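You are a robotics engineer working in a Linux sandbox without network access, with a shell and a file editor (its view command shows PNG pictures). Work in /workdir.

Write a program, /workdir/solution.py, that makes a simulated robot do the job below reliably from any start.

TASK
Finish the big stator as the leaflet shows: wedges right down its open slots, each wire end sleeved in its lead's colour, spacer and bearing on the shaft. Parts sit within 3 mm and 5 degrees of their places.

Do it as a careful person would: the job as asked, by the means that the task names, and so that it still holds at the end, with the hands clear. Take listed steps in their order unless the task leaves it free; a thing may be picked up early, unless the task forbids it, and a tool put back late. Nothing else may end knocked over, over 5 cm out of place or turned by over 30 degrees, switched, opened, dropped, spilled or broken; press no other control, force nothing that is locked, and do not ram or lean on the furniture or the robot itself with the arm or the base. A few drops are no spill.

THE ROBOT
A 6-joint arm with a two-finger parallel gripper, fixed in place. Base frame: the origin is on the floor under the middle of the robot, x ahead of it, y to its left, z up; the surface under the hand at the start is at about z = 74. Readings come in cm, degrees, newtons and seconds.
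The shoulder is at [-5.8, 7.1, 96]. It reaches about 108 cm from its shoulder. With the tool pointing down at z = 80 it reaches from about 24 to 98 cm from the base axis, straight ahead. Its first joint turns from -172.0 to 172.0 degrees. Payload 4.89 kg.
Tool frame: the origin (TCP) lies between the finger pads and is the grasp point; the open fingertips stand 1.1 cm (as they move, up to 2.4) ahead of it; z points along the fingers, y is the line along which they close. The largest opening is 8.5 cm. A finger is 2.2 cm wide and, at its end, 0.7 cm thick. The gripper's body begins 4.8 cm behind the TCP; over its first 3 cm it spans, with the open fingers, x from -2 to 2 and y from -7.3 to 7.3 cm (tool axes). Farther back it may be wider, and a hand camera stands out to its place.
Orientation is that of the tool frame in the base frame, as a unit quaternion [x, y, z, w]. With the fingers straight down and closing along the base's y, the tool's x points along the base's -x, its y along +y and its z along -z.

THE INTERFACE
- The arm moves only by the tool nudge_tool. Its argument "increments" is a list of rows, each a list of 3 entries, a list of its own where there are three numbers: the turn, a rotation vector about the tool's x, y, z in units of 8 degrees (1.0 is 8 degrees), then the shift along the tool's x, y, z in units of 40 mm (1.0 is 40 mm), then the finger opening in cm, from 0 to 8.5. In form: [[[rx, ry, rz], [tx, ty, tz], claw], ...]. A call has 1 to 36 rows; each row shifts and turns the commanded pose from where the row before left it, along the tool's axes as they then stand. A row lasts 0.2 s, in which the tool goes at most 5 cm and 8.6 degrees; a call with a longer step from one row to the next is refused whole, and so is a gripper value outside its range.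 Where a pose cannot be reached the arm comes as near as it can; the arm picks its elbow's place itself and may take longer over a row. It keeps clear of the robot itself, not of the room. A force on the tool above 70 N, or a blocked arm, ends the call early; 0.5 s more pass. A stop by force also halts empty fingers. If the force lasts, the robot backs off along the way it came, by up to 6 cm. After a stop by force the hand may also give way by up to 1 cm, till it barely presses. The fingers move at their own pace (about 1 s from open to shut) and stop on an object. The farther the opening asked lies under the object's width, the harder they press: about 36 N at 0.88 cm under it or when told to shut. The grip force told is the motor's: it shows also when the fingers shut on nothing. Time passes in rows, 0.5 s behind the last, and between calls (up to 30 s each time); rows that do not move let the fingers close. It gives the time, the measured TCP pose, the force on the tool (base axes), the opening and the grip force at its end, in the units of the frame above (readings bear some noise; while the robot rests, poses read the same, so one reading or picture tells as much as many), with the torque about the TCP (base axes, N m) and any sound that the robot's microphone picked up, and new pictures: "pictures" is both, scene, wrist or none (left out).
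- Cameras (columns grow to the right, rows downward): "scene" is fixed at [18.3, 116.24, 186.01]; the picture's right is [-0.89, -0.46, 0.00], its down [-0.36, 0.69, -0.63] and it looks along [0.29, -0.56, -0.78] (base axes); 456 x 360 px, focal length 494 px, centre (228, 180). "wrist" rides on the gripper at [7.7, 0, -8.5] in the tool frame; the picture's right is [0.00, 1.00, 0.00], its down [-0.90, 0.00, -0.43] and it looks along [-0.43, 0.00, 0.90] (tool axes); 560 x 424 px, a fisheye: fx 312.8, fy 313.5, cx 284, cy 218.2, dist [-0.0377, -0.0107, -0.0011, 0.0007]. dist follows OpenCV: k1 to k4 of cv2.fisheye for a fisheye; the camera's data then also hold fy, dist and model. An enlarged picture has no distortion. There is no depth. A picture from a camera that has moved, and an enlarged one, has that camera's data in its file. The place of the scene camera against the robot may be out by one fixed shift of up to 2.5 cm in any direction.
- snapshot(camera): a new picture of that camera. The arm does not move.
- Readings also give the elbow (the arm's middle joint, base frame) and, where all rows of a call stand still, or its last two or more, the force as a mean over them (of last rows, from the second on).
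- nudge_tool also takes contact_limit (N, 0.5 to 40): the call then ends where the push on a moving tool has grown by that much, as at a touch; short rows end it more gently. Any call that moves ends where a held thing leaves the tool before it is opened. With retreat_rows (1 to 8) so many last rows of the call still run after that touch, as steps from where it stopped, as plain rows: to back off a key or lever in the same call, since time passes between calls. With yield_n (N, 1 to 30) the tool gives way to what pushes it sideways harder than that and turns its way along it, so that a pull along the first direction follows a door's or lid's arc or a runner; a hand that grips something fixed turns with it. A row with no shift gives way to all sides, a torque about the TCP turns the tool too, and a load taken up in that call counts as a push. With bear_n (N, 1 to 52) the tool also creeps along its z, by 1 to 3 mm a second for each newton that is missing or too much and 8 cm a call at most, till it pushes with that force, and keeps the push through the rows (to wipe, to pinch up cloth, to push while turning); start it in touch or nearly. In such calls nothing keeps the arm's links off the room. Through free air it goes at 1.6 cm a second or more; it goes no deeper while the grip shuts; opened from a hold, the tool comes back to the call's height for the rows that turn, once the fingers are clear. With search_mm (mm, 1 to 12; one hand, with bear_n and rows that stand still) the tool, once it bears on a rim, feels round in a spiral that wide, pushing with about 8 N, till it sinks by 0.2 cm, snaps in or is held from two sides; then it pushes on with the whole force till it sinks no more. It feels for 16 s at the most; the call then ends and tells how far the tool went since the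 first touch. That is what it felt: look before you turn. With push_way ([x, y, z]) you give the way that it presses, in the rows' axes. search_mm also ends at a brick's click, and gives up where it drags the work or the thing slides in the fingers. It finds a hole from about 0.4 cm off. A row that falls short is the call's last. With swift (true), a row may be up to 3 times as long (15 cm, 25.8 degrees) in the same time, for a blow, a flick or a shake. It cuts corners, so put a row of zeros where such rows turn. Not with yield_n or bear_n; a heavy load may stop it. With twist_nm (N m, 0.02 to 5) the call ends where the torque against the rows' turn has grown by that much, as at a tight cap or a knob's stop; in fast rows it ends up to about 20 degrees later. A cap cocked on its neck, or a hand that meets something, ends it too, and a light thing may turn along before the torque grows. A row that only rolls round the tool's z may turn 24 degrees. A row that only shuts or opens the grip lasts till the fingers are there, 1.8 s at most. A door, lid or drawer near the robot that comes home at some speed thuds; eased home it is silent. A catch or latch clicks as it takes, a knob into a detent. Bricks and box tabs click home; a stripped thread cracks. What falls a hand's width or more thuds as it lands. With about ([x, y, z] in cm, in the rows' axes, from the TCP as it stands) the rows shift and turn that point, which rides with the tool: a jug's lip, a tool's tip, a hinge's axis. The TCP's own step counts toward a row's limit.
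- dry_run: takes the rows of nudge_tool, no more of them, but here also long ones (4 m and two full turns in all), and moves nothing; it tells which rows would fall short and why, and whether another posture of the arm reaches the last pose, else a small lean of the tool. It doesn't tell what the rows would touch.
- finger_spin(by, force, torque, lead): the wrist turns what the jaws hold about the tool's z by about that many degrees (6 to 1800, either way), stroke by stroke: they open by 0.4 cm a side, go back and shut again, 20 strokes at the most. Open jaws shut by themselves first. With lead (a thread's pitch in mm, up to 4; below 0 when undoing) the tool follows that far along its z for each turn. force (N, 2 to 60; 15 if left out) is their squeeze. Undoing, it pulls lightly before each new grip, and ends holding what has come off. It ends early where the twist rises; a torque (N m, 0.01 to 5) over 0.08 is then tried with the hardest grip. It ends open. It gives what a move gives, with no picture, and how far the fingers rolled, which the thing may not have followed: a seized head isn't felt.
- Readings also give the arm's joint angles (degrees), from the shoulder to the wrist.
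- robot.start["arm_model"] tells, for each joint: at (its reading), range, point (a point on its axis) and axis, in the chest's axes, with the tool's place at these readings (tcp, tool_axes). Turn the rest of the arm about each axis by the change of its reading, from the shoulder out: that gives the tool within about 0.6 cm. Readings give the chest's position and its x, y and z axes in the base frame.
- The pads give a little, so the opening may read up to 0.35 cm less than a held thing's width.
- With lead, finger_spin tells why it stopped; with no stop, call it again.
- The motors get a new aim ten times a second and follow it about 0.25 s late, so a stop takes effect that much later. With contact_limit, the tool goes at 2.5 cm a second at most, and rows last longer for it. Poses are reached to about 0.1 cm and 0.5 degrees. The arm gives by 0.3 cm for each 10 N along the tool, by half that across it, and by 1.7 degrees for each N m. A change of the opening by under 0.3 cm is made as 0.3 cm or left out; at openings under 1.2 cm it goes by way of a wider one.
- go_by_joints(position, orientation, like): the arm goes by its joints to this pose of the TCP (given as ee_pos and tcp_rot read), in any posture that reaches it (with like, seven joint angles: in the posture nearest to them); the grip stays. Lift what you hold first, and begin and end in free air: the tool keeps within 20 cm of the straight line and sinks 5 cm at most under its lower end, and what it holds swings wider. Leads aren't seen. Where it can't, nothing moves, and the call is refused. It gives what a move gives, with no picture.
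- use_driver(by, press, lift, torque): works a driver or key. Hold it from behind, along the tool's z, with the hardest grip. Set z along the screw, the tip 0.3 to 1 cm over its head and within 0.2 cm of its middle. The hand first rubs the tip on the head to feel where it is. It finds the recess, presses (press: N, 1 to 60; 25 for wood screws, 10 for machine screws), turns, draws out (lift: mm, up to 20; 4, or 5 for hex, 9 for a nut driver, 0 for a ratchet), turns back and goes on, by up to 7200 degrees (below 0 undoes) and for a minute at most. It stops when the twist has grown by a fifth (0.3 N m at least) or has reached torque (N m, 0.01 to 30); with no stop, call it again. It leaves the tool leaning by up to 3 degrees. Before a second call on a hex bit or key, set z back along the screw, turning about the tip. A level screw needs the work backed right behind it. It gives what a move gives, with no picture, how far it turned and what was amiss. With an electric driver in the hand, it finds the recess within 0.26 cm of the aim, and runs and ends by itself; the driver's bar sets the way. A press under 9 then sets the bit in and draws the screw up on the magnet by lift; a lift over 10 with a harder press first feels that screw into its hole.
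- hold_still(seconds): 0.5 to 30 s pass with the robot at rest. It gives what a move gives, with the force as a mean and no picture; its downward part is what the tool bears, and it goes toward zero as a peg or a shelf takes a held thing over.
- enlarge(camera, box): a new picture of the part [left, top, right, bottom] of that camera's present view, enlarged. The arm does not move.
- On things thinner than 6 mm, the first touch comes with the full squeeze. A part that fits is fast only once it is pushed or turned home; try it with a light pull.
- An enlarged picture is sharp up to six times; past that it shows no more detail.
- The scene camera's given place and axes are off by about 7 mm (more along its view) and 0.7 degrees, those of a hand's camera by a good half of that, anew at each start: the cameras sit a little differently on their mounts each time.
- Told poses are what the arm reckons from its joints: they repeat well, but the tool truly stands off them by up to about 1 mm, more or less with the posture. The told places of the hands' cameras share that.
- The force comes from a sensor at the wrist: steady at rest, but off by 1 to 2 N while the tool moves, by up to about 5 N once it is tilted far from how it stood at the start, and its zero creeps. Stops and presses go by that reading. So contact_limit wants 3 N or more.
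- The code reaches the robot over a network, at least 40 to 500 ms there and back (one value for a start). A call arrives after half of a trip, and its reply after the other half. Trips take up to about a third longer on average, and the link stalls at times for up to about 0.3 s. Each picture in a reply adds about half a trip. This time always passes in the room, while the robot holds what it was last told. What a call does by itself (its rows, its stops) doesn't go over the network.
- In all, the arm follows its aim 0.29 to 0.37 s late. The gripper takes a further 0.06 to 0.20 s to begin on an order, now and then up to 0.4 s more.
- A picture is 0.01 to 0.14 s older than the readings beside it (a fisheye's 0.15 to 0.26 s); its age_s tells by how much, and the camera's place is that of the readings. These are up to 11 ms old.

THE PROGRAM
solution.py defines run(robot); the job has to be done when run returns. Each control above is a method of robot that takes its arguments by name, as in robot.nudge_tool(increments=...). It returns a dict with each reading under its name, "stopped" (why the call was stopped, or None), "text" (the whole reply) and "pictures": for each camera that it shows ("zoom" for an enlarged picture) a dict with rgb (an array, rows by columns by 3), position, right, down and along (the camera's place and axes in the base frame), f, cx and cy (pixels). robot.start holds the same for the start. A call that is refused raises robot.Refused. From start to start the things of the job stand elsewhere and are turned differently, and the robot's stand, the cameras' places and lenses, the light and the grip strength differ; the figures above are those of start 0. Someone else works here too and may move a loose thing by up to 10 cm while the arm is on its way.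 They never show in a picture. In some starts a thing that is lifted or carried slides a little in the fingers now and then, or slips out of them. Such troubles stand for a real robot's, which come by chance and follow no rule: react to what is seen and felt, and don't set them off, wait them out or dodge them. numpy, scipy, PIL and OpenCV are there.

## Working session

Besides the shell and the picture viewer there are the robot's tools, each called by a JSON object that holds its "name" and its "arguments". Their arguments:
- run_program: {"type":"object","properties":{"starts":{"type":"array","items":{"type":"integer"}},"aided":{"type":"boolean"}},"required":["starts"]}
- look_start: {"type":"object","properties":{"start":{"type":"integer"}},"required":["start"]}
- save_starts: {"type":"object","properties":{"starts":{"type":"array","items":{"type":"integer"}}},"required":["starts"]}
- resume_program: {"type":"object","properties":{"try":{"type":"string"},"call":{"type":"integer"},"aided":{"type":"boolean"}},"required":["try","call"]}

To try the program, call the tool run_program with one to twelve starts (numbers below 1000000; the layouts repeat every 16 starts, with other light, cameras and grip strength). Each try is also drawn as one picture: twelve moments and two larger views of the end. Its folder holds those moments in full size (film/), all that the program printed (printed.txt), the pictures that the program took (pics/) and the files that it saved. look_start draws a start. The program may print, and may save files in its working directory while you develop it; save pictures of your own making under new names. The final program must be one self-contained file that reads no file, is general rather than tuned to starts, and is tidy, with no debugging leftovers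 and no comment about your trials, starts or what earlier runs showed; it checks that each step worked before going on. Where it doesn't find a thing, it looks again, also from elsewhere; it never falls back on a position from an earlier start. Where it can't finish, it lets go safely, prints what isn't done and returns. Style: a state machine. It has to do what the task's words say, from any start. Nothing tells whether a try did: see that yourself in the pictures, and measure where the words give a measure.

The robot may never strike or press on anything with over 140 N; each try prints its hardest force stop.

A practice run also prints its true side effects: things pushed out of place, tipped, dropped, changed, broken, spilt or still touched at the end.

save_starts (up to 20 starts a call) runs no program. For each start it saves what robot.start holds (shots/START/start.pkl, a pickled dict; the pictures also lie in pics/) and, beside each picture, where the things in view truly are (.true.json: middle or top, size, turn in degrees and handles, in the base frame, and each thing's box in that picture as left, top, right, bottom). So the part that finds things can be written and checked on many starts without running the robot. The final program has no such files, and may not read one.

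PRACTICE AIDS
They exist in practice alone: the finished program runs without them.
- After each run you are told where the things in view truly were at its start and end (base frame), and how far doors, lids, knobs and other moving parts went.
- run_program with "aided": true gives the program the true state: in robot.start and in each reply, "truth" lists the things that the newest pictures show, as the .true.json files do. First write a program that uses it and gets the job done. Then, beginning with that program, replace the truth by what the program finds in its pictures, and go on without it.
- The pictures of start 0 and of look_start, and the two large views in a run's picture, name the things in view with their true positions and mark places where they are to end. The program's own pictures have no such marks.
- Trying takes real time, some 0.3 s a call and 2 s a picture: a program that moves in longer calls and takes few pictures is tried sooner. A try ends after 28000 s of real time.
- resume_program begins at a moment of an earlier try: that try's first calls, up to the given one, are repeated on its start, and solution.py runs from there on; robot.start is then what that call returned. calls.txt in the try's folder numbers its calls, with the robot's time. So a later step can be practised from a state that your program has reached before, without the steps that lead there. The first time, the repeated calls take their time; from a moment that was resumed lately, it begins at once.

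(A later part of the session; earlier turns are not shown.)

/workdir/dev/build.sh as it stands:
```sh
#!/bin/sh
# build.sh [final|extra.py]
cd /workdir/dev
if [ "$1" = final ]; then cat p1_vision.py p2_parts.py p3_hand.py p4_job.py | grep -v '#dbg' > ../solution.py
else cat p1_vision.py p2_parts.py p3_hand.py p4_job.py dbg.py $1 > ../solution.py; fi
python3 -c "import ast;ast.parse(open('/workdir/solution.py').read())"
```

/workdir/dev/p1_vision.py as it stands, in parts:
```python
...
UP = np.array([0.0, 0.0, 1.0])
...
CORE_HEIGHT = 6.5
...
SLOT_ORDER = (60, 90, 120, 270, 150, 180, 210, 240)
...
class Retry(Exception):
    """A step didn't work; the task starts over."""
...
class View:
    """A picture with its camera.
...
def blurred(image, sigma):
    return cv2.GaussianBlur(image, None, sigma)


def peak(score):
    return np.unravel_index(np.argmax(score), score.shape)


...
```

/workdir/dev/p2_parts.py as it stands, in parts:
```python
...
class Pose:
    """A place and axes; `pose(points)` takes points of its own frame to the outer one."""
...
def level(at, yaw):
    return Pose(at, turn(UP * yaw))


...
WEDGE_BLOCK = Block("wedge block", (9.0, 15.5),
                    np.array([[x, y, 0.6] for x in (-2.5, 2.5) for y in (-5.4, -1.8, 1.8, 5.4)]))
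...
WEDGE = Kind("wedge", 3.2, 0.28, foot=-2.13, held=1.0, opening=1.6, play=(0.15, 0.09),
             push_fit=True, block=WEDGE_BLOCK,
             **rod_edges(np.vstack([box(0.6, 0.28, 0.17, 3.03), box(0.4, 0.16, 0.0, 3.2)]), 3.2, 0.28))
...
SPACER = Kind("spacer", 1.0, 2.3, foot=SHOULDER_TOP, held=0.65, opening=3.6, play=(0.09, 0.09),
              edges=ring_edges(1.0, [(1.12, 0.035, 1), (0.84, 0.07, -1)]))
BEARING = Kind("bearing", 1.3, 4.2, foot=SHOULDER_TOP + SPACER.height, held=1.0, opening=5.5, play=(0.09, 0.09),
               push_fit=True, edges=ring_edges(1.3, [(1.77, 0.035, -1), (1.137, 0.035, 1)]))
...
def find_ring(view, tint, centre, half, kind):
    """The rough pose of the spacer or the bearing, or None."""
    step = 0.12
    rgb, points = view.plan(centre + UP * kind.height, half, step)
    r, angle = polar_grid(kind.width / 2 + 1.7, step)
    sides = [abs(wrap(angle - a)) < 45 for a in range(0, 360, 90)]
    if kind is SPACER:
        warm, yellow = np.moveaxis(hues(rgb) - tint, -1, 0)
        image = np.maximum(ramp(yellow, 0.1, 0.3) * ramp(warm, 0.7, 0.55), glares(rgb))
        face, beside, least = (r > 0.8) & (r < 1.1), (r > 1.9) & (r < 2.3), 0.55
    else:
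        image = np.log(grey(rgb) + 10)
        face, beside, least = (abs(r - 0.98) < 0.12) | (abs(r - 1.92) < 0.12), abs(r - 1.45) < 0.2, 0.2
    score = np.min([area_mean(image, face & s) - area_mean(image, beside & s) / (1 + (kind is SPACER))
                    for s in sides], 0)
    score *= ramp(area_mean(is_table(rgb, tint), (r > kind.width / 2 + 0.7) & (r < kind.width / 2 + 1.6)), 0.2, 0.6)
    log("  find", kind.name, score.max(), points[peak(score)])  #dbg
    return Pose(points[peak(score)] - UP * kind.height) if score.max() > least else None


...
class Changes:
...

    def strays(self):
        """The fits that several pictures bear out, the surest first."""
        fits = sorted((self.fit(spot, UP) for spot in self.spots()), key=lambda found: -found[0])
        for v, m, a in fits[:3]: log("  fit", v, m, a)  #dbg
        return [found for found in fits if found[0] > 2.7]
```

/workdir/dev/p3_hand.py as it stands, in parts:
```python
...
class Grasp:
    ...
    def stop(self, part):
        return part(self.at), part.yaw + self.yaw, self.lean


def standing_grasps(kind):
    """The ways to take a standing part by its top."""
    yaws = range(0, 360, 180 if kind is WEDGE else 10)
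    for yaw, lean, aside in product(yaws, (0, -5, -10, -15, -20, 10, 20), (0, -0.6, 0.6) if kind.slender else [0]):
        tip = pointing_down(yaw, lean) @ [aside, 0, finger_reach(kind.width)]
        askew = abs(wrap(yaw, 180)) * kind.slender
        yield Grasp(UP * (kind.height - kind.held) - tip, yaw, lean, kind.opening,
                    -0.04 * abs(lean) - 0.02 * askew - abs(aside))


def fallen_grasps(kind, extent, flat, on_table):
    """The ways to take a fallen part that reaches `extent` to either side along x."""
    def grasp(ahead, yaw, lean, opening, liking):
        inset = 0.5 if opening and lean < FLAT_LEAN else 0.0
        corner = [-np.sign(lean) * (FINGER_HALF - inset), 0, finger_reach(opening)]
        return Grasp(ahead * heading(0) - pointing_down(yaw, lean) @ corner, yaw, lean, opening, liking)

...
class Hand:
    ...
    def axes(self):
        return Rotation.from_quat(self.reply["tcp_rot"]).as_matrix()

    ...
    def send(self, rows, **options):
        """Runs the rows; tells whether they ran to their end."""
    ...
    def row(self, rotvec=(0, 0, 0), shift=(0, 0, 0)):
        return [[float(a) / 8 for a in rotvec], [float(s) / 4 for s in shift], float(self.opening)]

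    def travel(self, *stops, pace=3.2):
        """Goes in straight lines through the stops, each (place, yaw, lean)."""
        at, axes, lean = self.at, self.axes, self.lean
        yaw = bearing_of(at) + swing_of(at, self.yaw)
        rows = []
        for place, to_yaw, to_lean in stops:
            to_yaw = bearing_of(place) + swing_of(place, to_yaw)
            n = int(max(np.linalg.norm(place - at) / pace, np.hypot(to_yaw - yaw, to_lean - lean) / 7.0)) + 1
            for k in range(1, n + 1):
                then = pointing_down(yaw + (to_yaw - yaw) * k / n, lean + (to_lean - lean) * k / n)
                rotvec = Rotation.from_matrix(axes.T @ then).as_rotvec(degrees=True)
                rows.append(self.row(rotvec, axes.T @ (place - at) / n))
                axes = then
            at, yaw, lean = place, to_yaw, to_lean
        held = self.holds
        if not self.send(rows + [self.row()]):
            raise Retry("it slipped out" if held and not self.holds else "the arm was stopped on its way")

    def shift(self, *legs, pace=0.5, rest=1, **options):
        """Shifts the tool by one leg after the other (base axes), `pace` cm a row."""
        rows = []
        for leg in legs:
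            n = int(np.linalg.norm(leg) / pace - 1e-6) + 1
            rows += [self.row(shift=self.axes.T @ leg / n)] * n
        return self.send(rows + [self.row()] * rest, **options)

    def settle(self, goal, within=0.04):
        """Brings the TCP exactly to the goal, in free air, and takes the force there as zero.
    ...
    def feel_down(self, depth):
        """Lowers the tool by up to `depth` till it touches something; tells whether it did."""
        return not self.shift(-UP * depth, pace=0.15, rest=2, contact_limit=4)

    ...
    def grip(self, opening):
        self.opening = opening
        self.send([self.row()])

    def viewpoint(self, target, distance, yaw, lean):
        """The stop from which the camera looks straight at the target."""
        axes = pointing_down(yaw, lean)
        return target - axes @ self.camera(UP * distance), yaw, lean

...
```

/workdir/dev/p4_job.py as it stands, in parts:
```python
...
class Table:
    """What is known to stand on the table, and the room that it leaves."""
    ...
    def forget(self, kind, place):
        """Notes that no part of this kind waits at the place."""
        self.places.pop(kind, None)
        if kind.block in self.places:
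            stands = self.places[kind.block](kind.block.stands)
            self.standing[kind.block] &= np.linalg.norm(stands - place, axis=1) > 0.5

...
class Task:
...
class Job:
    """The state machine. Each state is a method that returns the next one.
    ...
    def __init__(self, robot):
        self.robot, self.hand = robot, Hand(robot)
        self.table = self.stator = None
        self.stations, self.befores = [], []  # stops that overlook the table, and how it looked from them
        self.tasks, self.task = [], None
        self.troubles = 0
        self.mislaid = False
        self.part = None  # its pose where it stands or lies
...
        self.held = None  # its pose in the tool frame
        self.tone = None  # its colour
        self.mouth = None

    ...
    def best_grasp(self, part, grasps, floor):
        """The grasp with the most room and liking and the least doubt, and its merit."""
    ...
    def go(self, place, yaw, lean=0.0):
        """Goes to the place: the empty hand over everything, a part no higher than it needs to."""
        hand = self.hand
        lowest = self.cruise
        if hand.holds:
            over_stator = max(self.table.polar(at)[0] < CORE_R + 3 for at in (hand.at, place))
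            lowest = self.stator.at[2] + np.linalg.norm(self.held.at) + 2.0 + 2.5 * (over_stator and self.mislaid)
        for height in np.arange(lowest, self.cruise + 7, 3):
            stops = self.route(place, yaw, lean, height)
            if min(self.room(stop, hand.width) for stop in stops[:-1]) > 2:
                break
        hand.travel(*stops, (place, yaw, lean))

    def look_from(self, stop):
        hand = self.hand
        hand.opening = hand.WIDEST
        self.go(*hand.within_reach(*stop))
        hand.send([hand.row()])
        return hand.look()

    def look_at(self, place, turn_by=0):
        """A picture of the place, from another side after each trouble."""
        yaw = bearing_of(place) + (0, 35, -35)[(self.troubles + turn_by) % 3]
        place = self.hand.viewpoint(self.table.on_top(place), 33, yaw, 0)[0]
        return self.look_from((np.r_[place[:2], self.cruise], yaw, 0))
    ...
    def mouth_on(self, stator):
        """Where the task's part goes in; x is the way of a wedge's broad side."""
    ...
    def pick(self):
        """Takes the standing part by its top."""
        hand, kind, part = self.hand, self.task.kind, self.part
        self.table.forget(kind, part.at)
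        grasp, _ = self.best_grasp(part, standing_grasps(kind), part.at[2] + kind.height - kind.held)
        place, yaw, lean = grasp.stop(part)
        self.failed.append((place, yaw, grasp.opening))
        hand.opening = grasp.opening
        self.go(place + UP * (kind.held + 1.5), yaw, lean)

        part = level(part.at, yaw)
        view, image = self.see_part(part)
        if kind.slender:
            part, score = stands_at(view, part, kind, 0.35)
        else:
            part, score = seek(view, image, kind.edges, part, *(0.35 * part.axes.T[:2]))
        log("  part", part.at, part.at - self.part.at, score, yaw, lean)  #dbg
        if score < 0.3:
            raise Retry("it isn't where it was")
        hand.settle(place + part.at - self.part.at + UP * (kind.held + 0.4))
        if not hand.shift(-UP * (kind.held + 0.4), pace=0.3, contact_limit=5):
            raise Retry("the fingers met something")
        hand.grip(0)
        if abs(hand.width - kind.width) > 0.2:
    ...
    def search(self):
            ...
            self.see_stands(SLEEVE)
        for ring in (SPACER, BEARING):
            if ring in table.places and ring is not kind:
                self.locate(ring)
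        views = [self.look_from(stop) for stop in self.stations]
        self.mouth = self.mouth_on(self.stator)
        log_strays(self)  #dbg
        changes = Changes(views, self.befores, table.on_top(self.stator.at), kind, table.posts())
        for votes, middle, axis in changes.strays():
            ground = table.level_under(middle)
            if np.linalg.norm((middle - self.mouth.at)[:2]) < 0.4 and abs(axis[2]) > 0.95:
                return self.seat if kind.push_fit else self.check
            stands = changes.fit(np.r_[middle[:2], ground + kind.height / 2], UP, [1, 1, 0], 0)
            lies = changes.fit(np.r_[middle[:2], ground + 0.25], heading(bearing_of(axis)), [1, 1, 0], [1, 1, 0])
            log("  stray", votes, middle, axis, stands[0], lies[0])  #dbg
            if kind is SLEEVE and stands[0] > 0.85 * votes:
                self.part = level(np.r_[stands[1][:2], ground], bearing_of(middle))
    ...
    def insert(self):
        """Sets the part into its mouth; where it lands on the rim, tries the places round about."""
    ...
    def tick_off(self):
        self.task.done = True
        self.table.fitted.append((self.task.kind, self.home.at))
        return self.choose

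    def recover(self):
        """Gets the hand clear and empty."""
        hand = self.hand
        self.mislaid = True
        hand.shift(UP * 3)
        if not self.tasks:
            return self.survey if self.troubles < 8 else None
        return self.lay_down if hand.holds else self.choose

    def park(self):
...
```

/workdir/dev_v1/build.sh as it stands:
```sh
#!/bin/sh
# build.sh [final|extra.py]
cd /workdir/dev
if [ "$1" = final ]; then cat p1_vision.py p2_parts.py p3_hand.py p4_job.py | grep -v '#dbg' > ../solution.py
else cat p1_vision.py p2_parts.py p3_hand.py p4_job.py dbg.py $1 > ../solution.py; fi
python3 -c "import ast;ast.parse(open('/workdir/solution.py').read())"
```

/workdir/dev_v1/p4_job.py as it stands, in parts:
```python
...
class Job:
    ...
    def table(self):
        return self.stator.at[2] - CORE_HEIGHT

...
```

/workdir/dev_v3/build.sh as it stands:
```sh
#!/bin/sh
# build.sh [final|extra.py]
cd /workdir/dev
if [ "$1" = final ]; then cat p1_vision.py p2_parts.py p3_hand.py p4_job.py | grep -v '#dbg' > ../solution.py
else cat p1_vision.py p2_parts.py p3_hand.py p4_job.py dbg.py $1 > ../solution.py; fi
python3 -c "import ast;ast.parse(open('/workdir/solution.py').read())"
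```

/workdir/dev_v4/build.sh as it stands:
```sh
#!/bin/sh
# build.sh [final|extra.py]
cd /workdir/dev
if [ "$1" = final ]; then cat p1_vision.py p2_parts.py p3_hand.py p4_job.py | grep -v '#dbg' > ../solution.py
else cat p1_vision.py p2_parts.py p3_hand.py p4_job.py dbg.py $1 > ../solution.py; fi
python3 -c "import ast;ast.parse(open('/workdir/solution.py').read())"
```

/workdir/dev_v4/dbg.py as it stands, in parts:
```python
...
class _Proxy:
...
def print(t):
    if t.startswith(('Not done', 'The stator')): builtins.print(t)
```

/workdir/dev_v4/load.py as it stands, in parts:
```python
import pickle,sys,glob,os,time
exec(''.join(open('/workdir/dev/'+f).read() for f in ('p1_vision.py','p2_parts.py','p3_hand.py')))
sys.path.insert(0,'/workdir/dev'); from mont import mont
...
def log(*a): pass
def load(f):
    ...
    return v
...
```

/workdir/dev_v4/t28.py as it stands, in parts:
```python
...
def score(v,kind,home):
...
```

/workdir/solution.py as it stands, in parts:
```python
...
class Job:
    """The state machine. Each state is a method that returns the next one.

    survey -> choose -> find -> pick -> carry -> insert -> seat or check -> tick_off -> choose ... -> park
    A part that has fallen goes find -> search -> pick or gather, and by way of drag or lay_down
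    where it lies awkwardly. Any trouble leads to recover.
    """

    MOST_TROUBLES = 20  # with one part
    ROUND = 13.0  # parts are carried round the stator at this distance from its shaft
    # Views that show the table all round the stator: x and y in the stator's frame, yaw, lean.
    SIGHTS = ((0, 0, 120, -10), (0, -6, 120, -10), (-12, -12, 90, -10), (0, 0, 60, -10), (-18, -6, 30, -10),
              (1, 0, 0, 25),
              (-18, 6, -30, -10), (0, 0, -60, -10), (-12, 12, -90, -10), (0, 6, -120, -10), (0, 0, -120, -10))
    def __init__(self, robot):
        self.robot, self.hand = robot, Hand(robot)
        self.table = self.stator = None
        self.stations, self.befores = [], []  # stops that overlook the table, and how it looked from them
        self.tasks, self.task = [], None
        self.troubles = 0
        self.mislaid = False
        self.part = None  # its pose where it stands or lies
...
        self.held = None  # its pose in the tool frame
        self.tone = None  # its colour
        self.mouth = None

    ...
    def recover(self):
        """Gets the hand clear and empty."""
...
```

View /workdir/m.png

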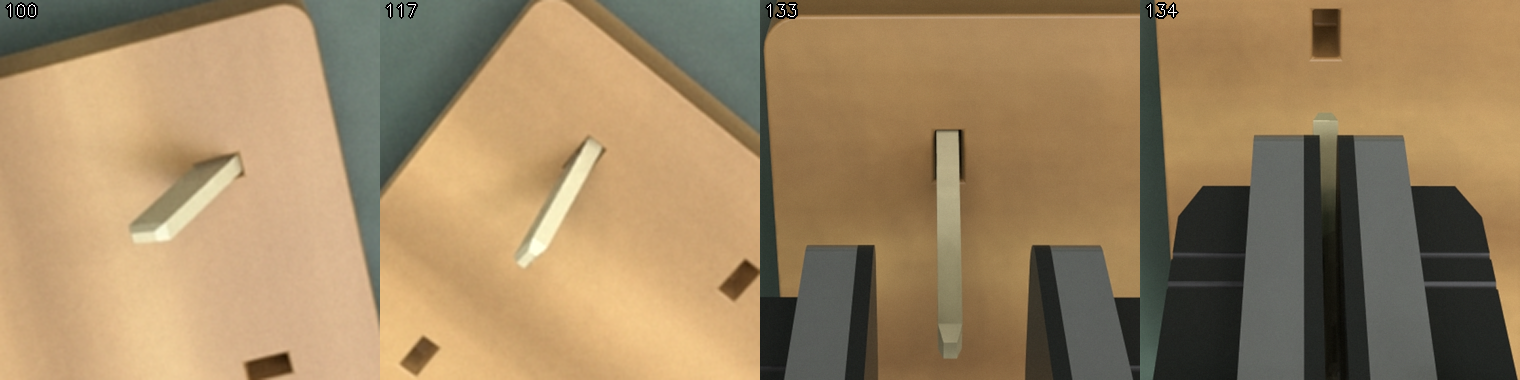

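```bash
cd /workdir && cat > dev/t38.py <<'EOF'
exec(open('/workdir/dev/load.py').read())
import re
E={}
for run in sorted(glob.glob('runs/030_*')+glob.glob('runs/031_*')):
    L=open(run+'/log.txt').read().split('\n'); task=None; pend=[]
    for l in L:
        if l.startswith('STATE'): st,task=l.split()[1:3]
        elif task in('spacer','bearing') and st=='find' and l.startswith('     #'): pend.append(l.split()[1])
        elif task in('spacer','bearing') and l.startswith('  part') and float(re.findall(r'\] (\d\.\d\d)',l)[-1])>.6:
            at=np.array(l.split('[')[1].split(']')[0].split(),float); kind=SPACER if task=='spacer' else BEARING
            for n in pend:
                v=load(run+'/'+n+'.pkl'); p=find_ring(v,v.ctx['tint'],at+[.33,.21,0],10,kind)
                if p and np.linalg.norm(p.at-at)<1.5: E.setdefault(task,[]).append(abs(p.at-at).max())
            pend=[]
for k,e in E.items(): print(k,np.sort(e))
EOF
python3 dev/t38.py; cat > /tmp/e.py <<'EOF'
import sys
sys.path.insert(0,'/workdir/dev'); from ed import *
with F('p2') as f:
    f.sub("return Pose(points[peak(score)] - UP * kind.height) if score.max() > least else None","return Pose(points[peak(blurred(score, 2.5))] - UP * kind.height) if score.max() > least else None")
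    f.sub("def strays(self):\n        \"\"\"The fits that several pictures bear out, the surest first.\"\"\"","def strays(self, least):\n        \"\"\"The fits with more than `least` votes, the surest first.\"\"\"")
    f.sub("if found[0] > 2.7]","if found[0] > least]")
with F('p3') as f:
    f.sub("def standing_grasps(kind):","def standing_grasps(kind, opening):")
    f.sub("yaw, lean, kind.opening,\n","yaw, lean, opening,\n")
    f.sub('''        held = self.holds
        if not self.send(rows + [self.row()]):
            raise Retry("it slipped out" if held and not self.holds else "the arm was stopped on its way")''','''        held = self.width if self.holds else 0
        if not self.send(rows + [self.row()]):
            raise Retry("it slipped out" if self.width < held - 0.1 else "the arm was stopped on its way")''')
with F('p4') as f:
    f.sub("standing_grasps(kind), part.at[2] + kind.height - kind.held)","standing_grasps(kind, kind.opening), part.at[2] + kind.height - kind.held)")
    f.sub("*(0.35 * part.axes.T[:2]))","*(0.6 * part.axes.T[:2]))")
    f.sub("changes.strays():","changes.strays(2.7 if self.troubles < 5 else 2.2):")
    f.sub('''        self.held = None  # its pose in the tool frame''','''        self.pocket = None  # the place in its block from which a wedge was last taken
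        self.held = None  # its pose in the tool frame''')
    f.sub('''        self.table.forget(kind, part.at)
        grasp, _''','''        self.table.forget(kind, part.at)
        self.pocket = part if kind is WEDGE else None
        grasp, _''')
    f.sub('''        return self.lay_down if hand.holds else self.choose
''','''        if hand.holds:
            return self.lay_down
        return self.straighten if self.pocket and np.linalg.norm((hand.at - self.pocket.at)[:2]) < 2.5 else self.choose

    def straighten(self):
        """Nips edgewise over the pocket, which sets upright a wedge that has dropped back in askew."""
        hand, across = self.hand, level(self.pocket.at, self.pocket.yaw + 90)
        self.pocket = None
        grasp, merit = self.best_grasp(across, standing_grasps(WEDGE, 4.0), across.at[2] + WEDGE.height - WEDGE.held)
        if merit > 0:
            place, yaw, lean = grasp.stop(across)
            hand.opening = grasp.opening
            self.go(place + UP * 3, yaw, lean)
            hand.settle(place + UP * 2.5, 0.08)
            if not hand.feel_down(2.5):
                hand.grip(0.75)
                hand.grip(grasp.opening)
            hand.shift(UP * 3)
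        return self.choose
''')
EOF
python3 /tmp/e.py; python3 dev/t38.py; grep -n "" runs/031_start54/calls.txt | sed -n 1,3p | cut -c1-160; n=$(grep -n "STATE pick wedge at 240" runs/031_start54/log.txt | head -1 | cut -d: -f1); tail -n +$n runs/031_start54/log.txt | head -16 | sed 's/  */ /g' | cut -c1-120; cat dev/x0.py | head -40
```

```text
spacer [0.15 0.15 0.15 0.27 0.27 0.27 0.27 0.27 0.27 0.27 0.27 0.27 0.27 0.27 0.27 0.27 0.39 0.39 0.39 0.39 0.39 0.39 0.39 0.39 0.39 0.39]
bearing [0.03 0.03 0.03 0.03 0.03 0.03 0.03 0.15 0.15 0.15 0.15 0.15 0.15 0.15 0.15 0.15 0.15 0.15 0.15 0.15 0.15 0.15 0.15]
spacer [0.15 0.15 0.15 0.15 0.15 0.15 0.15 0.15 0.15 0.15 0.15 0.15 0.15 0.15 0.15 0.15 0.15 0.15 0.15 0.15 0.15 0.15 0.27 0.27 0.27 0.27]
bearing [1.11 1.11 1.11]
1:1 0.1 s snapshot
2:2 4.5 s nudge_tool
3:3 4.6 s snapshot
STATE pick wedge at 240 degrees
 grasp [0. 0. 4.56] 0 0 1.60 merit 1.45
 . 915 [57.18 60.75 81.65] y8.5 l-0.2 F [-0.5 0.4 0.9] w 1.65 
 # v098 see_part
 part [57.15 60.69 74.58] [ 0.02 -0.01 0. ] 0.76 8.26 0
 . 918 [57.18 60.73 80.53] y8.5 l-0.2 F [-0.8 -0.1 0.6] w 1.65 
 . 920 [57.13 60.65 80.52] y8.5 l-0.2 F [-0.8 0.8 0.6] w 1.65 
 . 922 [57.2 60.75 80.52] y8.5 l-0.2 F [-0.7 0.3 0.2] w 1.65 
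 . 924 [57.14 60.69 80.57] y8.5 l-0.2 F [-0.3 -0.3 0.4] w 1.65 
 settle 4 [ 0.01 0. -0.04]
 . 926 [57.13 60.69 79.17] y8.5 l-0.2 F [-0.3 0.2 0.9] w 1.65 {'contact_limit': 5} 
 . 928 [57.14 60.69 79.17] y8.5 l-0.2 F [-0.3 0.5 1.1] w 0.26 
 . 930 [57.15 60.7 82.04] y8.5 l-0.1 F [-0.6 0.2 0.2] w 0.00 stopped in row 10: the held thing left the tool; the comman
RETRY it slipped out
STATE recover wedge at 240 degrees
 . 933 [57.14 60.68 85.06] y8.5 l-0.2 F [-0.7 0.3 0.4] w 0.00 

import pickle
def keep(name, v, h=None):
    cv2.imwrite(name+'.png', v.rgb[:,:,::-1]); pickle.dump(dict(pic=v.picture, mount=None if h is None else h.mount, last=None if h is None else {k:x for k,x in h.reply.items() if k!='pictures'}), open(name+'.pkl','wb'))
def say(h, tag):
    r=h.reply; print(tag, r['time_s'], r['ee_pos'], 'F',r['force'], 'w',r['gripper_width'], r['finger_force'], r['stopped'], [l for l in r['text'].split('\n') if l.split(':')[0] not in ('time_s','ee_pos','tcp_rot','force','mean force','wrist_torque','gripper_width','finger_force','joint angles','elbow','chest position','chest axes',"joints allow a turn about the tool's z of")])
def scene(h, name, X, half=38):
    u=View(h.robot.start['pictures']['scene']).project(X)
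    r=h.robot.enlarge(camera='scene', box=[int(u[0]-half),int(u[1]-half*.8),int(u[0]+half),int(u[1]+half*.8)])
    cv2.imwrite(name+'.png', r['pictures']['zoom']['rgb'][:,:,::-1])
def setup(robot):
    h=Hand(robot)
    c=find_stator(View(robot.start['pictures']['scene']), np.array([45,0,81.]), 90); az=bearing_of(c)
    h.travel(viewpoint(c,40,az,8)); c=find_stator(h.look(),c,15); c[2]=80.45
    V=[]
    for yaw,lean,d in [(0,10,28),(-80,0,26),(0,-20,28),(80,0,26)]:
        h.travel(viewpoint(c+UP,d,az+yaw,lean)); V.append(h.zoom(np.vstack([circle(c,7.3,12)[0],c+UP*9])))
    c,yaw,h.mount,*_=calibrate(V,c); print(c,yaw,h.mount)
    return h,c,yaw
def resumed(robot):
    robot.start['pictures']={k:robot.snapshot(camera=k)['pictures'][k] for k in('wrist','scene')}
    return Hand(robot)
```

```bash
cd /workdir && cat > /tmp/e.py <<'EOF'
import sys
sys.path.insert(0,'/workdir/dev'); from ed import *
with F('p2') as f:
    f.sub("    return Pose(points[peak(blurred(score, 2.5))] - UP * kind.height) if score.max() > least else None",
          "    middle = points[peak(blurred(np.maximum(score - least, 0), 2.5))]\n    return Pose(middle - UP * kind.height) if score.max() > least else None")
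EOF
python3 /tmp/e.py; python3 dev/t38.py; grep -n " 93[0-9]\.[0-9] s" runs/031_start54/calls.txt | head -3
cat > dev/x10.py <<'EOF'

# ---- harness: resume a job from a saved run
def revive(robot, run, n):
    robot = _Proxy(robot)
    robot.start['pictures'] = {k: robot.snapshot(camera=k)['pictures'][k] for k in ('wrist', 'scene')}
    def load(i):
        d = pickle.load(open('/workdir/runs/%s/v%03d.pkl' % (run, i), 'rb')); d['pic']['rgb'] = cv2.imdecode(d['png'], 1)[:, :, ::-1].copy(); return d
    d = load(n); j = Job(robot); j.hand.mount = d['mount']; j.stator = Pose(*d['ctx']['stator'])
    j.table = Table(j.stator, View(load(2)['pic'], d['mount']))
    j.stations = [j.hand.viewpoint(j.stator([x, y, -CORE_HEIGHT]), 38, j.stator.yaw + yaw, lean) for x, y, yaw, lean in j.SIGHTS]
    j.befores = [View(load(i)['pic'], d['mount']) for i in range(7, 18)]
    j.tasks = [Task(f"wedge at {a} degrees", WEDGE, a) for a in SLOT_ORDER]
    k = [t.name for t in j.tasks].index(d['ctx']['task'])
    for t in j.tasks[:k]:
        j.task = t; j.mouth = j.mouth_on(j.stator); j.tick_off()
    j.tasks = j.tasks[:k + 1]; j.task = j.tasks[k]; j.hand.opening = 0
    return j, d
def run(robot):
    j, d = revive(robot, RUN, N)
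    j.pocket = Pose(*d['ctx']['part']) if d['ctx']['part'] else None
    j.table.standing[WEDGE_BLOCK][:] = False
    j.survey = j.recover
    j.run()
RUN, N = '031_start54', 98
EOF
grep "  #" runs/031_start54/log.txt | sed -n '1,3p;6,8p;17,18p' | tr -s ' ' | tr '\n' ';'; sh dev/build.sh x10.py; grep -n "STATE search wedge at 210" runs/030_start18/log.txt | head -1; sed -n 608,618p runs/030_start18/log.txt | cut -c1-60
```

```text
spacer [0.15 0.15 0.15 0.15 0.15 0.15 0.15 0.15 0.15 0.15 0.15 0.15 0.15 0.15 0.15 0.15 0.15 0.15 0.15 0.15 0.15 0.15 0.15 0.27 0.27 0.27]
bearing [0.03 0.03 0.03 0.03 0.03 0.03 0.03 0.03 0.03 0.03 0.03 0.15 0.15 0.15 0.15 0.15 0.15 0.15 0.15 0.15 0.15 0.15 0.15]
495:495 930.5 s nudge_tool
496:496 932.7 s nudge_tool
497:497 937.5 s nudge_tool
 # v001 __init__; # v002 survey; # v003 survey; # v006 survey; # v007 look_from; # v008 look_from; # v017 look_from; # v018 look_from;618:STATE search wedge at 210 degrees
STATE choose wedge at 210 degrees
STATE find wedge at 210 degrees
     . 660 [70.17 50.62 95.48] y73.2 l0.2 F [-0.4 -0.2  0.2]
     . 661 [70.17 50.62 95.48] y73.2 l0.2 F [-0.4 -0.3  0.3]
     # v061 look_from
  find wedge block 0.99
  fit wedge block [72.1  56.82 74.06] 20.33 0.99
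     # v062 see_stands
  fit wedge block [72.07 56.8  74.06] 20.30 0.88
  stands [0.18 0.76 0.16 0.17 0.24 0.11 0.13 0.15]
STATE search wedge at 210 degrees
```

{"name": "resume_program", "arguments": {"try": "031_start54", "call": 495, "aided": true}}

```text
start 54: the program ran to its end; ended at 1116 s after 100 calls; force stops 0; side effects: none; picture: runs/032_start54/film.png
truly, at the start (base frame, cm): slot wedge middle [62.2, 61.5, 76.2], turned -82.0 degrees; slot wedge middle [55.7, 71.5, 76.2], turned -82.0 degrees; slot wedge middle [56.2, 67.9, 76.2], turned -82.0 degrees; slot wedge middle [56.7, 64.4, 76.2], turned -82.0 degrees; slot wedge middle [57.2, 60.8, 76.2], turned -82.0 degrees; slot wedge middle [60.6, 72.2, 76.2], turned -82.0 degrees; slot wedge middle [61.1, 68.6, 76.2], turned -82.0 degrees; slot wedge middle [61.6, 65.1, 76.2], turned -82.0 degrees; red sleeve middle [66.1, 26.3, 77.3], turned -100.0 degrees; blue sleeve middle [64.8, 18.8, 77.3], turned -100.0 degrees; yellow sleeve middle [66.8, 30.0, 77.3], turned -100.0 degrees; black sleeve middle [65.5, 22.5, 77.3], turned -100.0 degrees; brass spacer middle [79.8, 34.9, 74.5], turned -22.0 degrees; sealed bearing middle [77.4, 16.2, 74.6], turned -85.0 degrees
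truly, at the end (base frame, cm): slot wedge middle [63.7, 43.2, 79.9], turned -150.0 degrees; slot wedge middle [72.8, 52.2, 79.9], turned 60.0 degrees; slot wedge middle [62.8, 46.5, 79.9], turned 0.0 degrees; slot wedge middle [66.2, 40.8, 79.9], turned -120.0 degrees; slot wedge middle [69.4, 53.1, 79.9], turned -90.0 degrees; red sleeve middle [66.1, 26.3, 77.3], turned -100.0 degrees; blue sleeve middle [64.8, 18.8, 77.3], turned -100.0 degrees; yellow sleeve middle [66.8, 30.0, 77.3], turned -100.0 degrees; black sleeve middle [65.5, 22.5, 77.3], turned -100.0 degrees; brass spacer middle [79.8, 34.9, 74.5], turned -22.0 degrees; sealed bearing middle [77.4, 16.2, 74.6], turned -85.0 degrees; big unfinished stator middle [69.4, 46.5, 82.1], turned -90.0 degrees; sleeve peg block middle [65.8, 24.4, 75.5], turned -100.0 degrees; slotted wedge block middle [58.9, 66.5, 74.8], turned -82.0 degrees; stator leaflet middle [96.2, 40.0, 87.3], turned -90.0 degrees
The stator is finished.
```

```bash
cd /workdir && r=$(ls -d runs/* | tail -1); echo $r; grep -E "^STATE|RETRY|  grasp|stands|  part|  held|truth|missed|inserted|seated|STRAY" $r/log.txt | sed 's/  */ /g; s/ wedge at 240 degrees//' | cut -c1-100 | head -30; grep -n " 6[56][0-9]\.[0-9] s" runs/030_start18/calls.txt | head -12 | tr '\n' ';'
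```

```text
runs/032_start54
STATE recover
STATE straighten
 grasp [0. 0. 4.56] 0 0 4.00 merit 1.40
STATE choose
STATE find
 # v003 see_stands
 stands [0.66 0.15 0.14 0.19 0.27 0.14 0.11 0.11]
STATE search
 # v005 see_stands
 stands [0.82 0.9 0.94 0.92]
STATE pick
 grasp [0. 0. 4.56] 0 0 1.60 merit 1.45
 part [57.24 60.72 74.58] [0.11 0.02 0. ] 0.73 8.27 0
 held [-0.03 0.05 -0. ] 0.48 0.26
 truth [0.04 0.06 0.05] tilt 0 yaw -82.00
STATE carry
STATE insert
 truth [0.03 0.1 0.03] tilt 0 yaw -120.00
 inserted 0.04
STATE seat
 seated -0.08 25.80
STATE tick_off
STATE choose
STATE park None
341:341 650.5 s nudge_tool;342:342 652.7 s nudge_tool;343:343 654.9 s nudge_tool;344:344 659.7 s nudge_tool;345:345 660.7 s nudge_tool;346:346 660.9 s snapshot;347:347 661.4 s enlarge;348:348 668.2 s nudge_tool;349:349 669.2 s nudge_tool;350:350 669.4 s snapshot;351:351 669.9 s enlarge;
```

```bash
cd /workdir && sed -i "s/^RUN, N = .*/RUN, N = '030_start18', 61/" dev/x10.py && sh dev/build.sh x10.py
```

```text
(no output)
```

{"name": "resume_program", "arguments": {"try": "030_start18", "call": 343, "aided": true}}

```text
start 18: the program ran to its end; ended at 1191 s after 264 calls; force stops 0; side effects: none; picture: runs/033_start18/film.png
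truly, at the start (base frame, cm): slot wedge middle [76.3, 52.7, 76.2], turned -70.0 degrees; slot wedge middle [67.8, 61.1, 76.2], turned -70.0 degrees; slot wedge middle [69.1, 57.7, 76.2], turned -70.0 degrees; slot wedge middle [70.3, 54.4, 76.2], turned -70.0 degrees; slot wedge middle [71.6, 51.0, 76.2], turned -70.0 degrees; slot wedge middle [72.5, 62.8, 76.2], turned -70.0 degrees; slot wedge middle [73.8, 59.5, 76.2], turned -70.0 degrees; slot wedge middle [75.0, 56.1, 76.2], turned -70.0 degrees; brass spacer middle [78.3, 11.3, 74.5], turned 62.0 degrees; sealed bearing middle [67.8, 2.0, 74.6], turned 14.0 degrees; sleeve peg block middle [54.2, 12.1, 75.5], turned -125.0 degrees; big unfinished stator middle [69.5, 31.5, 82.1], turned -90.0 degrees
truly, at the end (base frame, cm): slot wedge middle [63.8, 28.2, 79.9], turned 30.0 degrees; slot wedge middle [63.8, 34.8, 79.9], turned -30.0 degrees; slot wedge middle [70.3, 54.4, 76.2], turned -70.0 degrees; slot wedge middle [72.8, 37.2, 79.9], turned -120.0 degrees; slot wedge middle [69.5, 38.1, 79.9], turned -90.0 degrees; slot wedge middle [62.9, 31.5, 79.9], turned 0.0 degrees; red sleeve middle [55.3, 13.7, 77.3], turned -125.0 degrees; blue sleeve middle [51.0, 7.4, 77.3], turned -125.0 degrees; yellow sleeve middle [57.4, 16.8, 77.3], turned -125.0 degrees; black sleeve middle [53.1, 10.6, 77.3], turned -125.0 degrees; brass spacer middle [78.3, 11.3, 74.5], turned 62.0 degrees; sealed bearing middle [67.8, 2.0, 74.6], turned 14.0 degrees; big unfinished stator middle [69.5, 31.5, 82.1], turned -90.0 degrees; sleeve peg block middle [54.2, 12.1, 75.5], turned -125.0 degrees; slotted wedge block middle [72.0, 56.9, 74.8], turned -70.0 degrees; stator leaflet middle [95.6, 24.8, 87.3], turned -91.0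 degrees
The stator is finished.
```

```bash
cd /workdir && r=$(ls -d runs/* | tail -1); echo $r; grep -E "^STATE (gather|drag|lay|pick|seat)|RETRY|  grasp|touched|dragged|missed|inserted|seated|STRAY" $r/log.txt | grep -v "tilt 0 " | sed 's/  */ /g; s/ wedge at 210 degrees//' | cut -c1-100 | head -40
```

```text
runs/033_start18
 STRAY [63.2 29.3 80.8] tilt 90 yaw -150.00 views 11 polar [ 6.69 199.21]
 grasp [ 1.32 -0. 2.36] 180 -30 1.68 merit 0.16
STATE gather
 touched 0.88 1.00
RETRY it isn't in the fingers
 STRAY [63.2 29.3 80.8] tilt 90 yaw -150.00 views 11 polar [ 6.69 199.21]
 grasp [0. 0. 2.35] 60 0 0 merit 0.65
STATE gather
 touched 0.66 -0.30
STATE drag
 dragged [-0.94 -0.34 0. ] -0.90
 STRAY [63.3 23.8 74.1] tilt 90 yaw -155.00 views 8 polar [ 9.89 231.1 ]
 grasp [-2. -0. 2.38] 0 0 1.68 merit 1.30
STATE gather
 touched 0.03 0.70
STATE lay_down
 STRAY [47.8 29.6 74.1] tilt 90 yaw -62.00 views 9 polar [ 21.8 185.01]
 grasp [-2.41 0. 2.14] 180 60.00 1.80 merit 1.40
STATE gather
 touched -0.00 0.40
 inserted -0.06
STATE seat
 seated -0.07 14.00
```

```bash
cd /workdir && cat > /tmp/e.py <<'EOF'
import sys
sys.path.insert(0,'/workdir/dev'); from ed import *
with F('p4') as f:
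    f.sub("        self.grasp, self.failed = None, []  # how it is to be taken, and (place, yaw, opening) of vain tries\n",
          "        self.grasp = None  # how it is to be taken\n        self.failed = []  # (place, yaw, opening) of the grasps that haven't got hold of it\n")
    f.sub("where it lies awkwardly. Any trouble leads to recover.","where it lies awkwardly. Any trouble leads to recover, and over a wedge's pocket on to straighten.")
EOF
python3 /tmp/e.py; sh dev/build.sh final; awk 'length>120{print NR": "length}' solution.py; grep -nE "log\(|dbg|pickle|open\(|truth" solution.py | grep -v "np.log("; python3 - <<'EOF'
import ast,re,builtins
s=open('/workdir/solution.py').read(); t=ast.parse(s)
names=set()
for n in ast.walk(t):
    if isinstance(n,(ast.FunctionDef,ast.ClassDef)): names.add(n.name)
    if isinstance(n,ast.Attribute) and isinstance(n.ctx,ast.Store): names.add(n.attr)
    if isinstance(n,ast.alias): names.add(n.asname or n.name)
for n in t.body:
    if isinstance(n,ast.Assign): names|={x.id for x in ast.walk(n) if isinstance(x,ast.Name) and isinstance(x.ctx,ast.Store)}
print('used once:',[n for n in names if len(re.findall(r'\b'+n+r'\b',s))<2])
for f in ast.walk(t):
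    if isinstance(f,ast.FunctionDef):
        st={x.id for x in ast.walk(f) if isinstance(x,ast.Name) and isinstance(x.ctx,ast.Store)}|{a.arg for a in f.args.args}
        ld={x.id for x in ast.walk(f) if isinstance(x,ast.Name) and isinstance(x.ctx,ast.Load)}
        if st-ld-{'_','self'}: print(f.name,'unused',st-ld-{'_','self'})
allst={x.id for x in ast.walk(t) if isinstance(x,ast.Name) and isinstance(x.ctx,ast.Store)}|{a.arg for a in ast.walk(t) if isinstance(a,ast.arg)}|names|set(dir(builtins))
print('undefined',{x.id for x in ast.walk(t) if isinstance(x,ast.Name)}-allst)
EOF
sed -n '/    def find(self)/,/    def lay_down/p' solution.py
```

```text
used once: ['__call__', '__matmul__']
undefined {'trouble'}
    def find(self):
        """Finds the part where it waits: a ring on the table, a wedge or sleeve in its block."""
        kind = self.task.kind
        self.part = self.see_stands(kind).get(self.task.colour) if kind.block else self.locate(kind)
        if self.part and len(self.failed) > 1 and self.troubles % 2:  # it may only seem to stand there
            self.table.forget(kind, self.part.at)
            return self.search
        return self.search if self.part is None or (kind is WEDGE and self.mislaid) else self.pick

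    def pick(self):
        """Takes the standing part by its top."""
        hand, kind, part = self.hand, self.task.kind, self.part
        self.table.forget(kind, part.at)
        self.pocket = part if kind is WEDGE else None
        grasp, _ = self.best_grasp(part, standing_grasps(kind, kind.opening), part.at[2] + kind.height - kind.held)
        place, yaw, lean = grasp.stop(part)
        self.failed.append((place, yaw, grasp.opening))
        hand.opening = grasp.opening
        self.go(place + UP * (kind.held + 1.5), yaw, lean)

        part = level(part.at, yaw)
        view, image = self.see_part(part)
        if kind.slender:
            part, score = stands_at(view, part, kind, 0.35)
        else:
            part, score = seek(view, image, kind.edges, part, *(0.6 * part.axes.T[:2]))
        if score < 0.3:
            raise Retry("it isn't where it was")
        hand.settle(place + part.at - self.part.at + UP * (kind.held + 0.4))
        if not hand.shift(-UP * (kind.held + 0.4), pace=0.3, contact_limit=5):
            raise Retry("the fingers met something")
        hand.grip(0)
        if abs(hand.width - kind.width) > 0.2:
            hand.grip(kind.opening)
            raise Retry("it isn't in the fingers")
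        self.held, self.failed = hand.pose.inverse() @ part, []
        hand.shift(UP * 3.0, pace=0.3)
        self.see_held(0.15 * part.axes[:, 0], 0.12 * part.axes[:, 1])
        return self.carry

    def search(self):
        """Finds a fallen part by what has changed since the survey, and sees how it lies."""
        table, kind, spare = self.table, self.task.kind, self.part
        if kind is WEDGE:
            self.see_stands(SLEEVE)
        for ring in (SPACER, BEARING):
            if ring in table.places and ring is not kind:
                self.locate(ring)
        views = [self.look_from(stop) for stop in self.stations]
        self.mouth = self.mouth_on(self.stator)
        changes = Changes(views, self.befores, table.on_top(self.stator.at), kind, table.posts())
        for votes, middle, axis in changes.strays(2.7 if self.troubles < 5 else 2.2):
            ground = table.level_under(middle)
            if np.linalg.norm((middle - self.mouth.at)[:2]) < 0.4 and abs(axis[2]) > 0.95:
                return self.seat if kind.push_fit else self.check
            stands = changes.fit(np.r_[middle[:2], ground + kind.height / 2], UP, [1, 1, 0], 0)
            lies = changes.fit(np.r_[middle[:2], ground + 0.25], heading(bearing_of(axis)), [1, 1, 0], [1, 1, 0])
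            if kind is SLEEVE and stands[0] > 0.85 * votes:
                self.part = level(np.r_[stands[1][:2], ground], bearing_of(middle))
                return self.pick
            flat = kind.slender and lies[0] > 0.85 * votes
            middle, axis = lies[1:] if flat else (middle, axis)
            part = level(np.r_[middle[:2], max(middle[2] - 0.45, ground)], bearing_of(axis))
            extent = kind.height / 2 * np.hypot(*axis[:2]) * kind.slender
            grasps = fallen_grasps(kind, extent, flat, on_table=part.at[2] < table.top + 0.4)
            self.grasp, merit = self.best_grasp(part, grasps, part.at[2] + 0.8)
            can_wait = spare and kind is WEDGE and middle[2] < self.stator.at[2] - 1
            if merit > (1.0 if can_wait else -0.15):
                self.part = part
                return self.gather
        if spare is None:
            self.troubles += 4
            raise Retry("can't find it, or can't get at it")
        return self.pick

    def gather(self):
        """Takes up a fallen part: by its end with the tool laid over, else as there is room."""
        hand, kind, part, grasp = self.hand, self.task.kind, self.part, self.grasp
        place, yaw, lean = grasp.stop(part)
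        self.failed.append((place, yaw, grasp.opening))
        hand.opening = grasp.opening
        self.go(place - 3 * pointing_down(yaw, lean / 2)[:, 2], yaw, lean)
        if kind.slender and part.at[2] == self.table.level_under(part.at):
            seen, score = lies_at(hand.zoom(circle(part.at, 3.0, 12)[0]), part, kind, 0.45)
            part = seen if score > 0.45 else part
        place, yaw, lean = grasp.stop(part)
        hand.travel((place + UP * 1.5, yaw, lean))
        hand.settle(place + UP * 1.2, 0.08)
        hand.feel_down(1.9)
        sunk = UP * (hand.at[2] - place[2])
        if grasp.opening == 0:
            return self.drag
        hand.grip(0)

        along, side = heading(hand.yaw), heading(hand.yaw + 90)
        on_edge = hand.width < 0.44
        axes = np.stack([-UP, side, along] if on_edge else [side, UP, along], 1)
        middle = part.at + sunk + UP * (0.3 if on_edge else kind.width / 2)
        self.held = hand.pose.inverse() @ Pose(middle - along * kind.height / 2, axes)
        if hand.width < 0.2 or not hand.shift(UP * 1.5, pace=0.3, contact_limit=12):
            hand.grip(grasp.opening)
            raise Retry("it isn't in the fingers")
        self.failed = []
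        hand.shift(-2 * pointing_down(yaw, lean / 2)[:, 2])
        if lean < FLAT_LEAN:
            return self.lay_down
        self.see_held(0.3 * along, 0.15 * side, least=0.5)
        return self.carry

    def drag(self):
        """Draws the part on which the shut fingertips rest out into the open."""
        hand = self.hand
        self.troubles += 1

        def openness(way):
            path = np.outer([0.5, 1, 2, 3, 4, 5], way)
            rooms = [self.room((hand.at + step, hand.yaw, hand.lean), 0) for step in path]
            return np.minimum(self.table.gaps(self.part.at + path), 5).sum() + 10 * np.minimum(rooms, 1).sum()

        way = max(heading(np.arange(0.0, 360, 20)), key=openness)
        hand.shift(-0.35 * UP, pace=0.2)
        hand.shift(5 * way, pace=0.2, contact_limit=10)
        hand.shift(UP * 3)
        return self.choose

    def lay_down(self):
```

```bash
cd /workdir && cp solution.py dev/final_v5c.py && md5sum solution.py
```

```text
38e3a7fa7e6e711ba65261a7af739e35  solution.py
```

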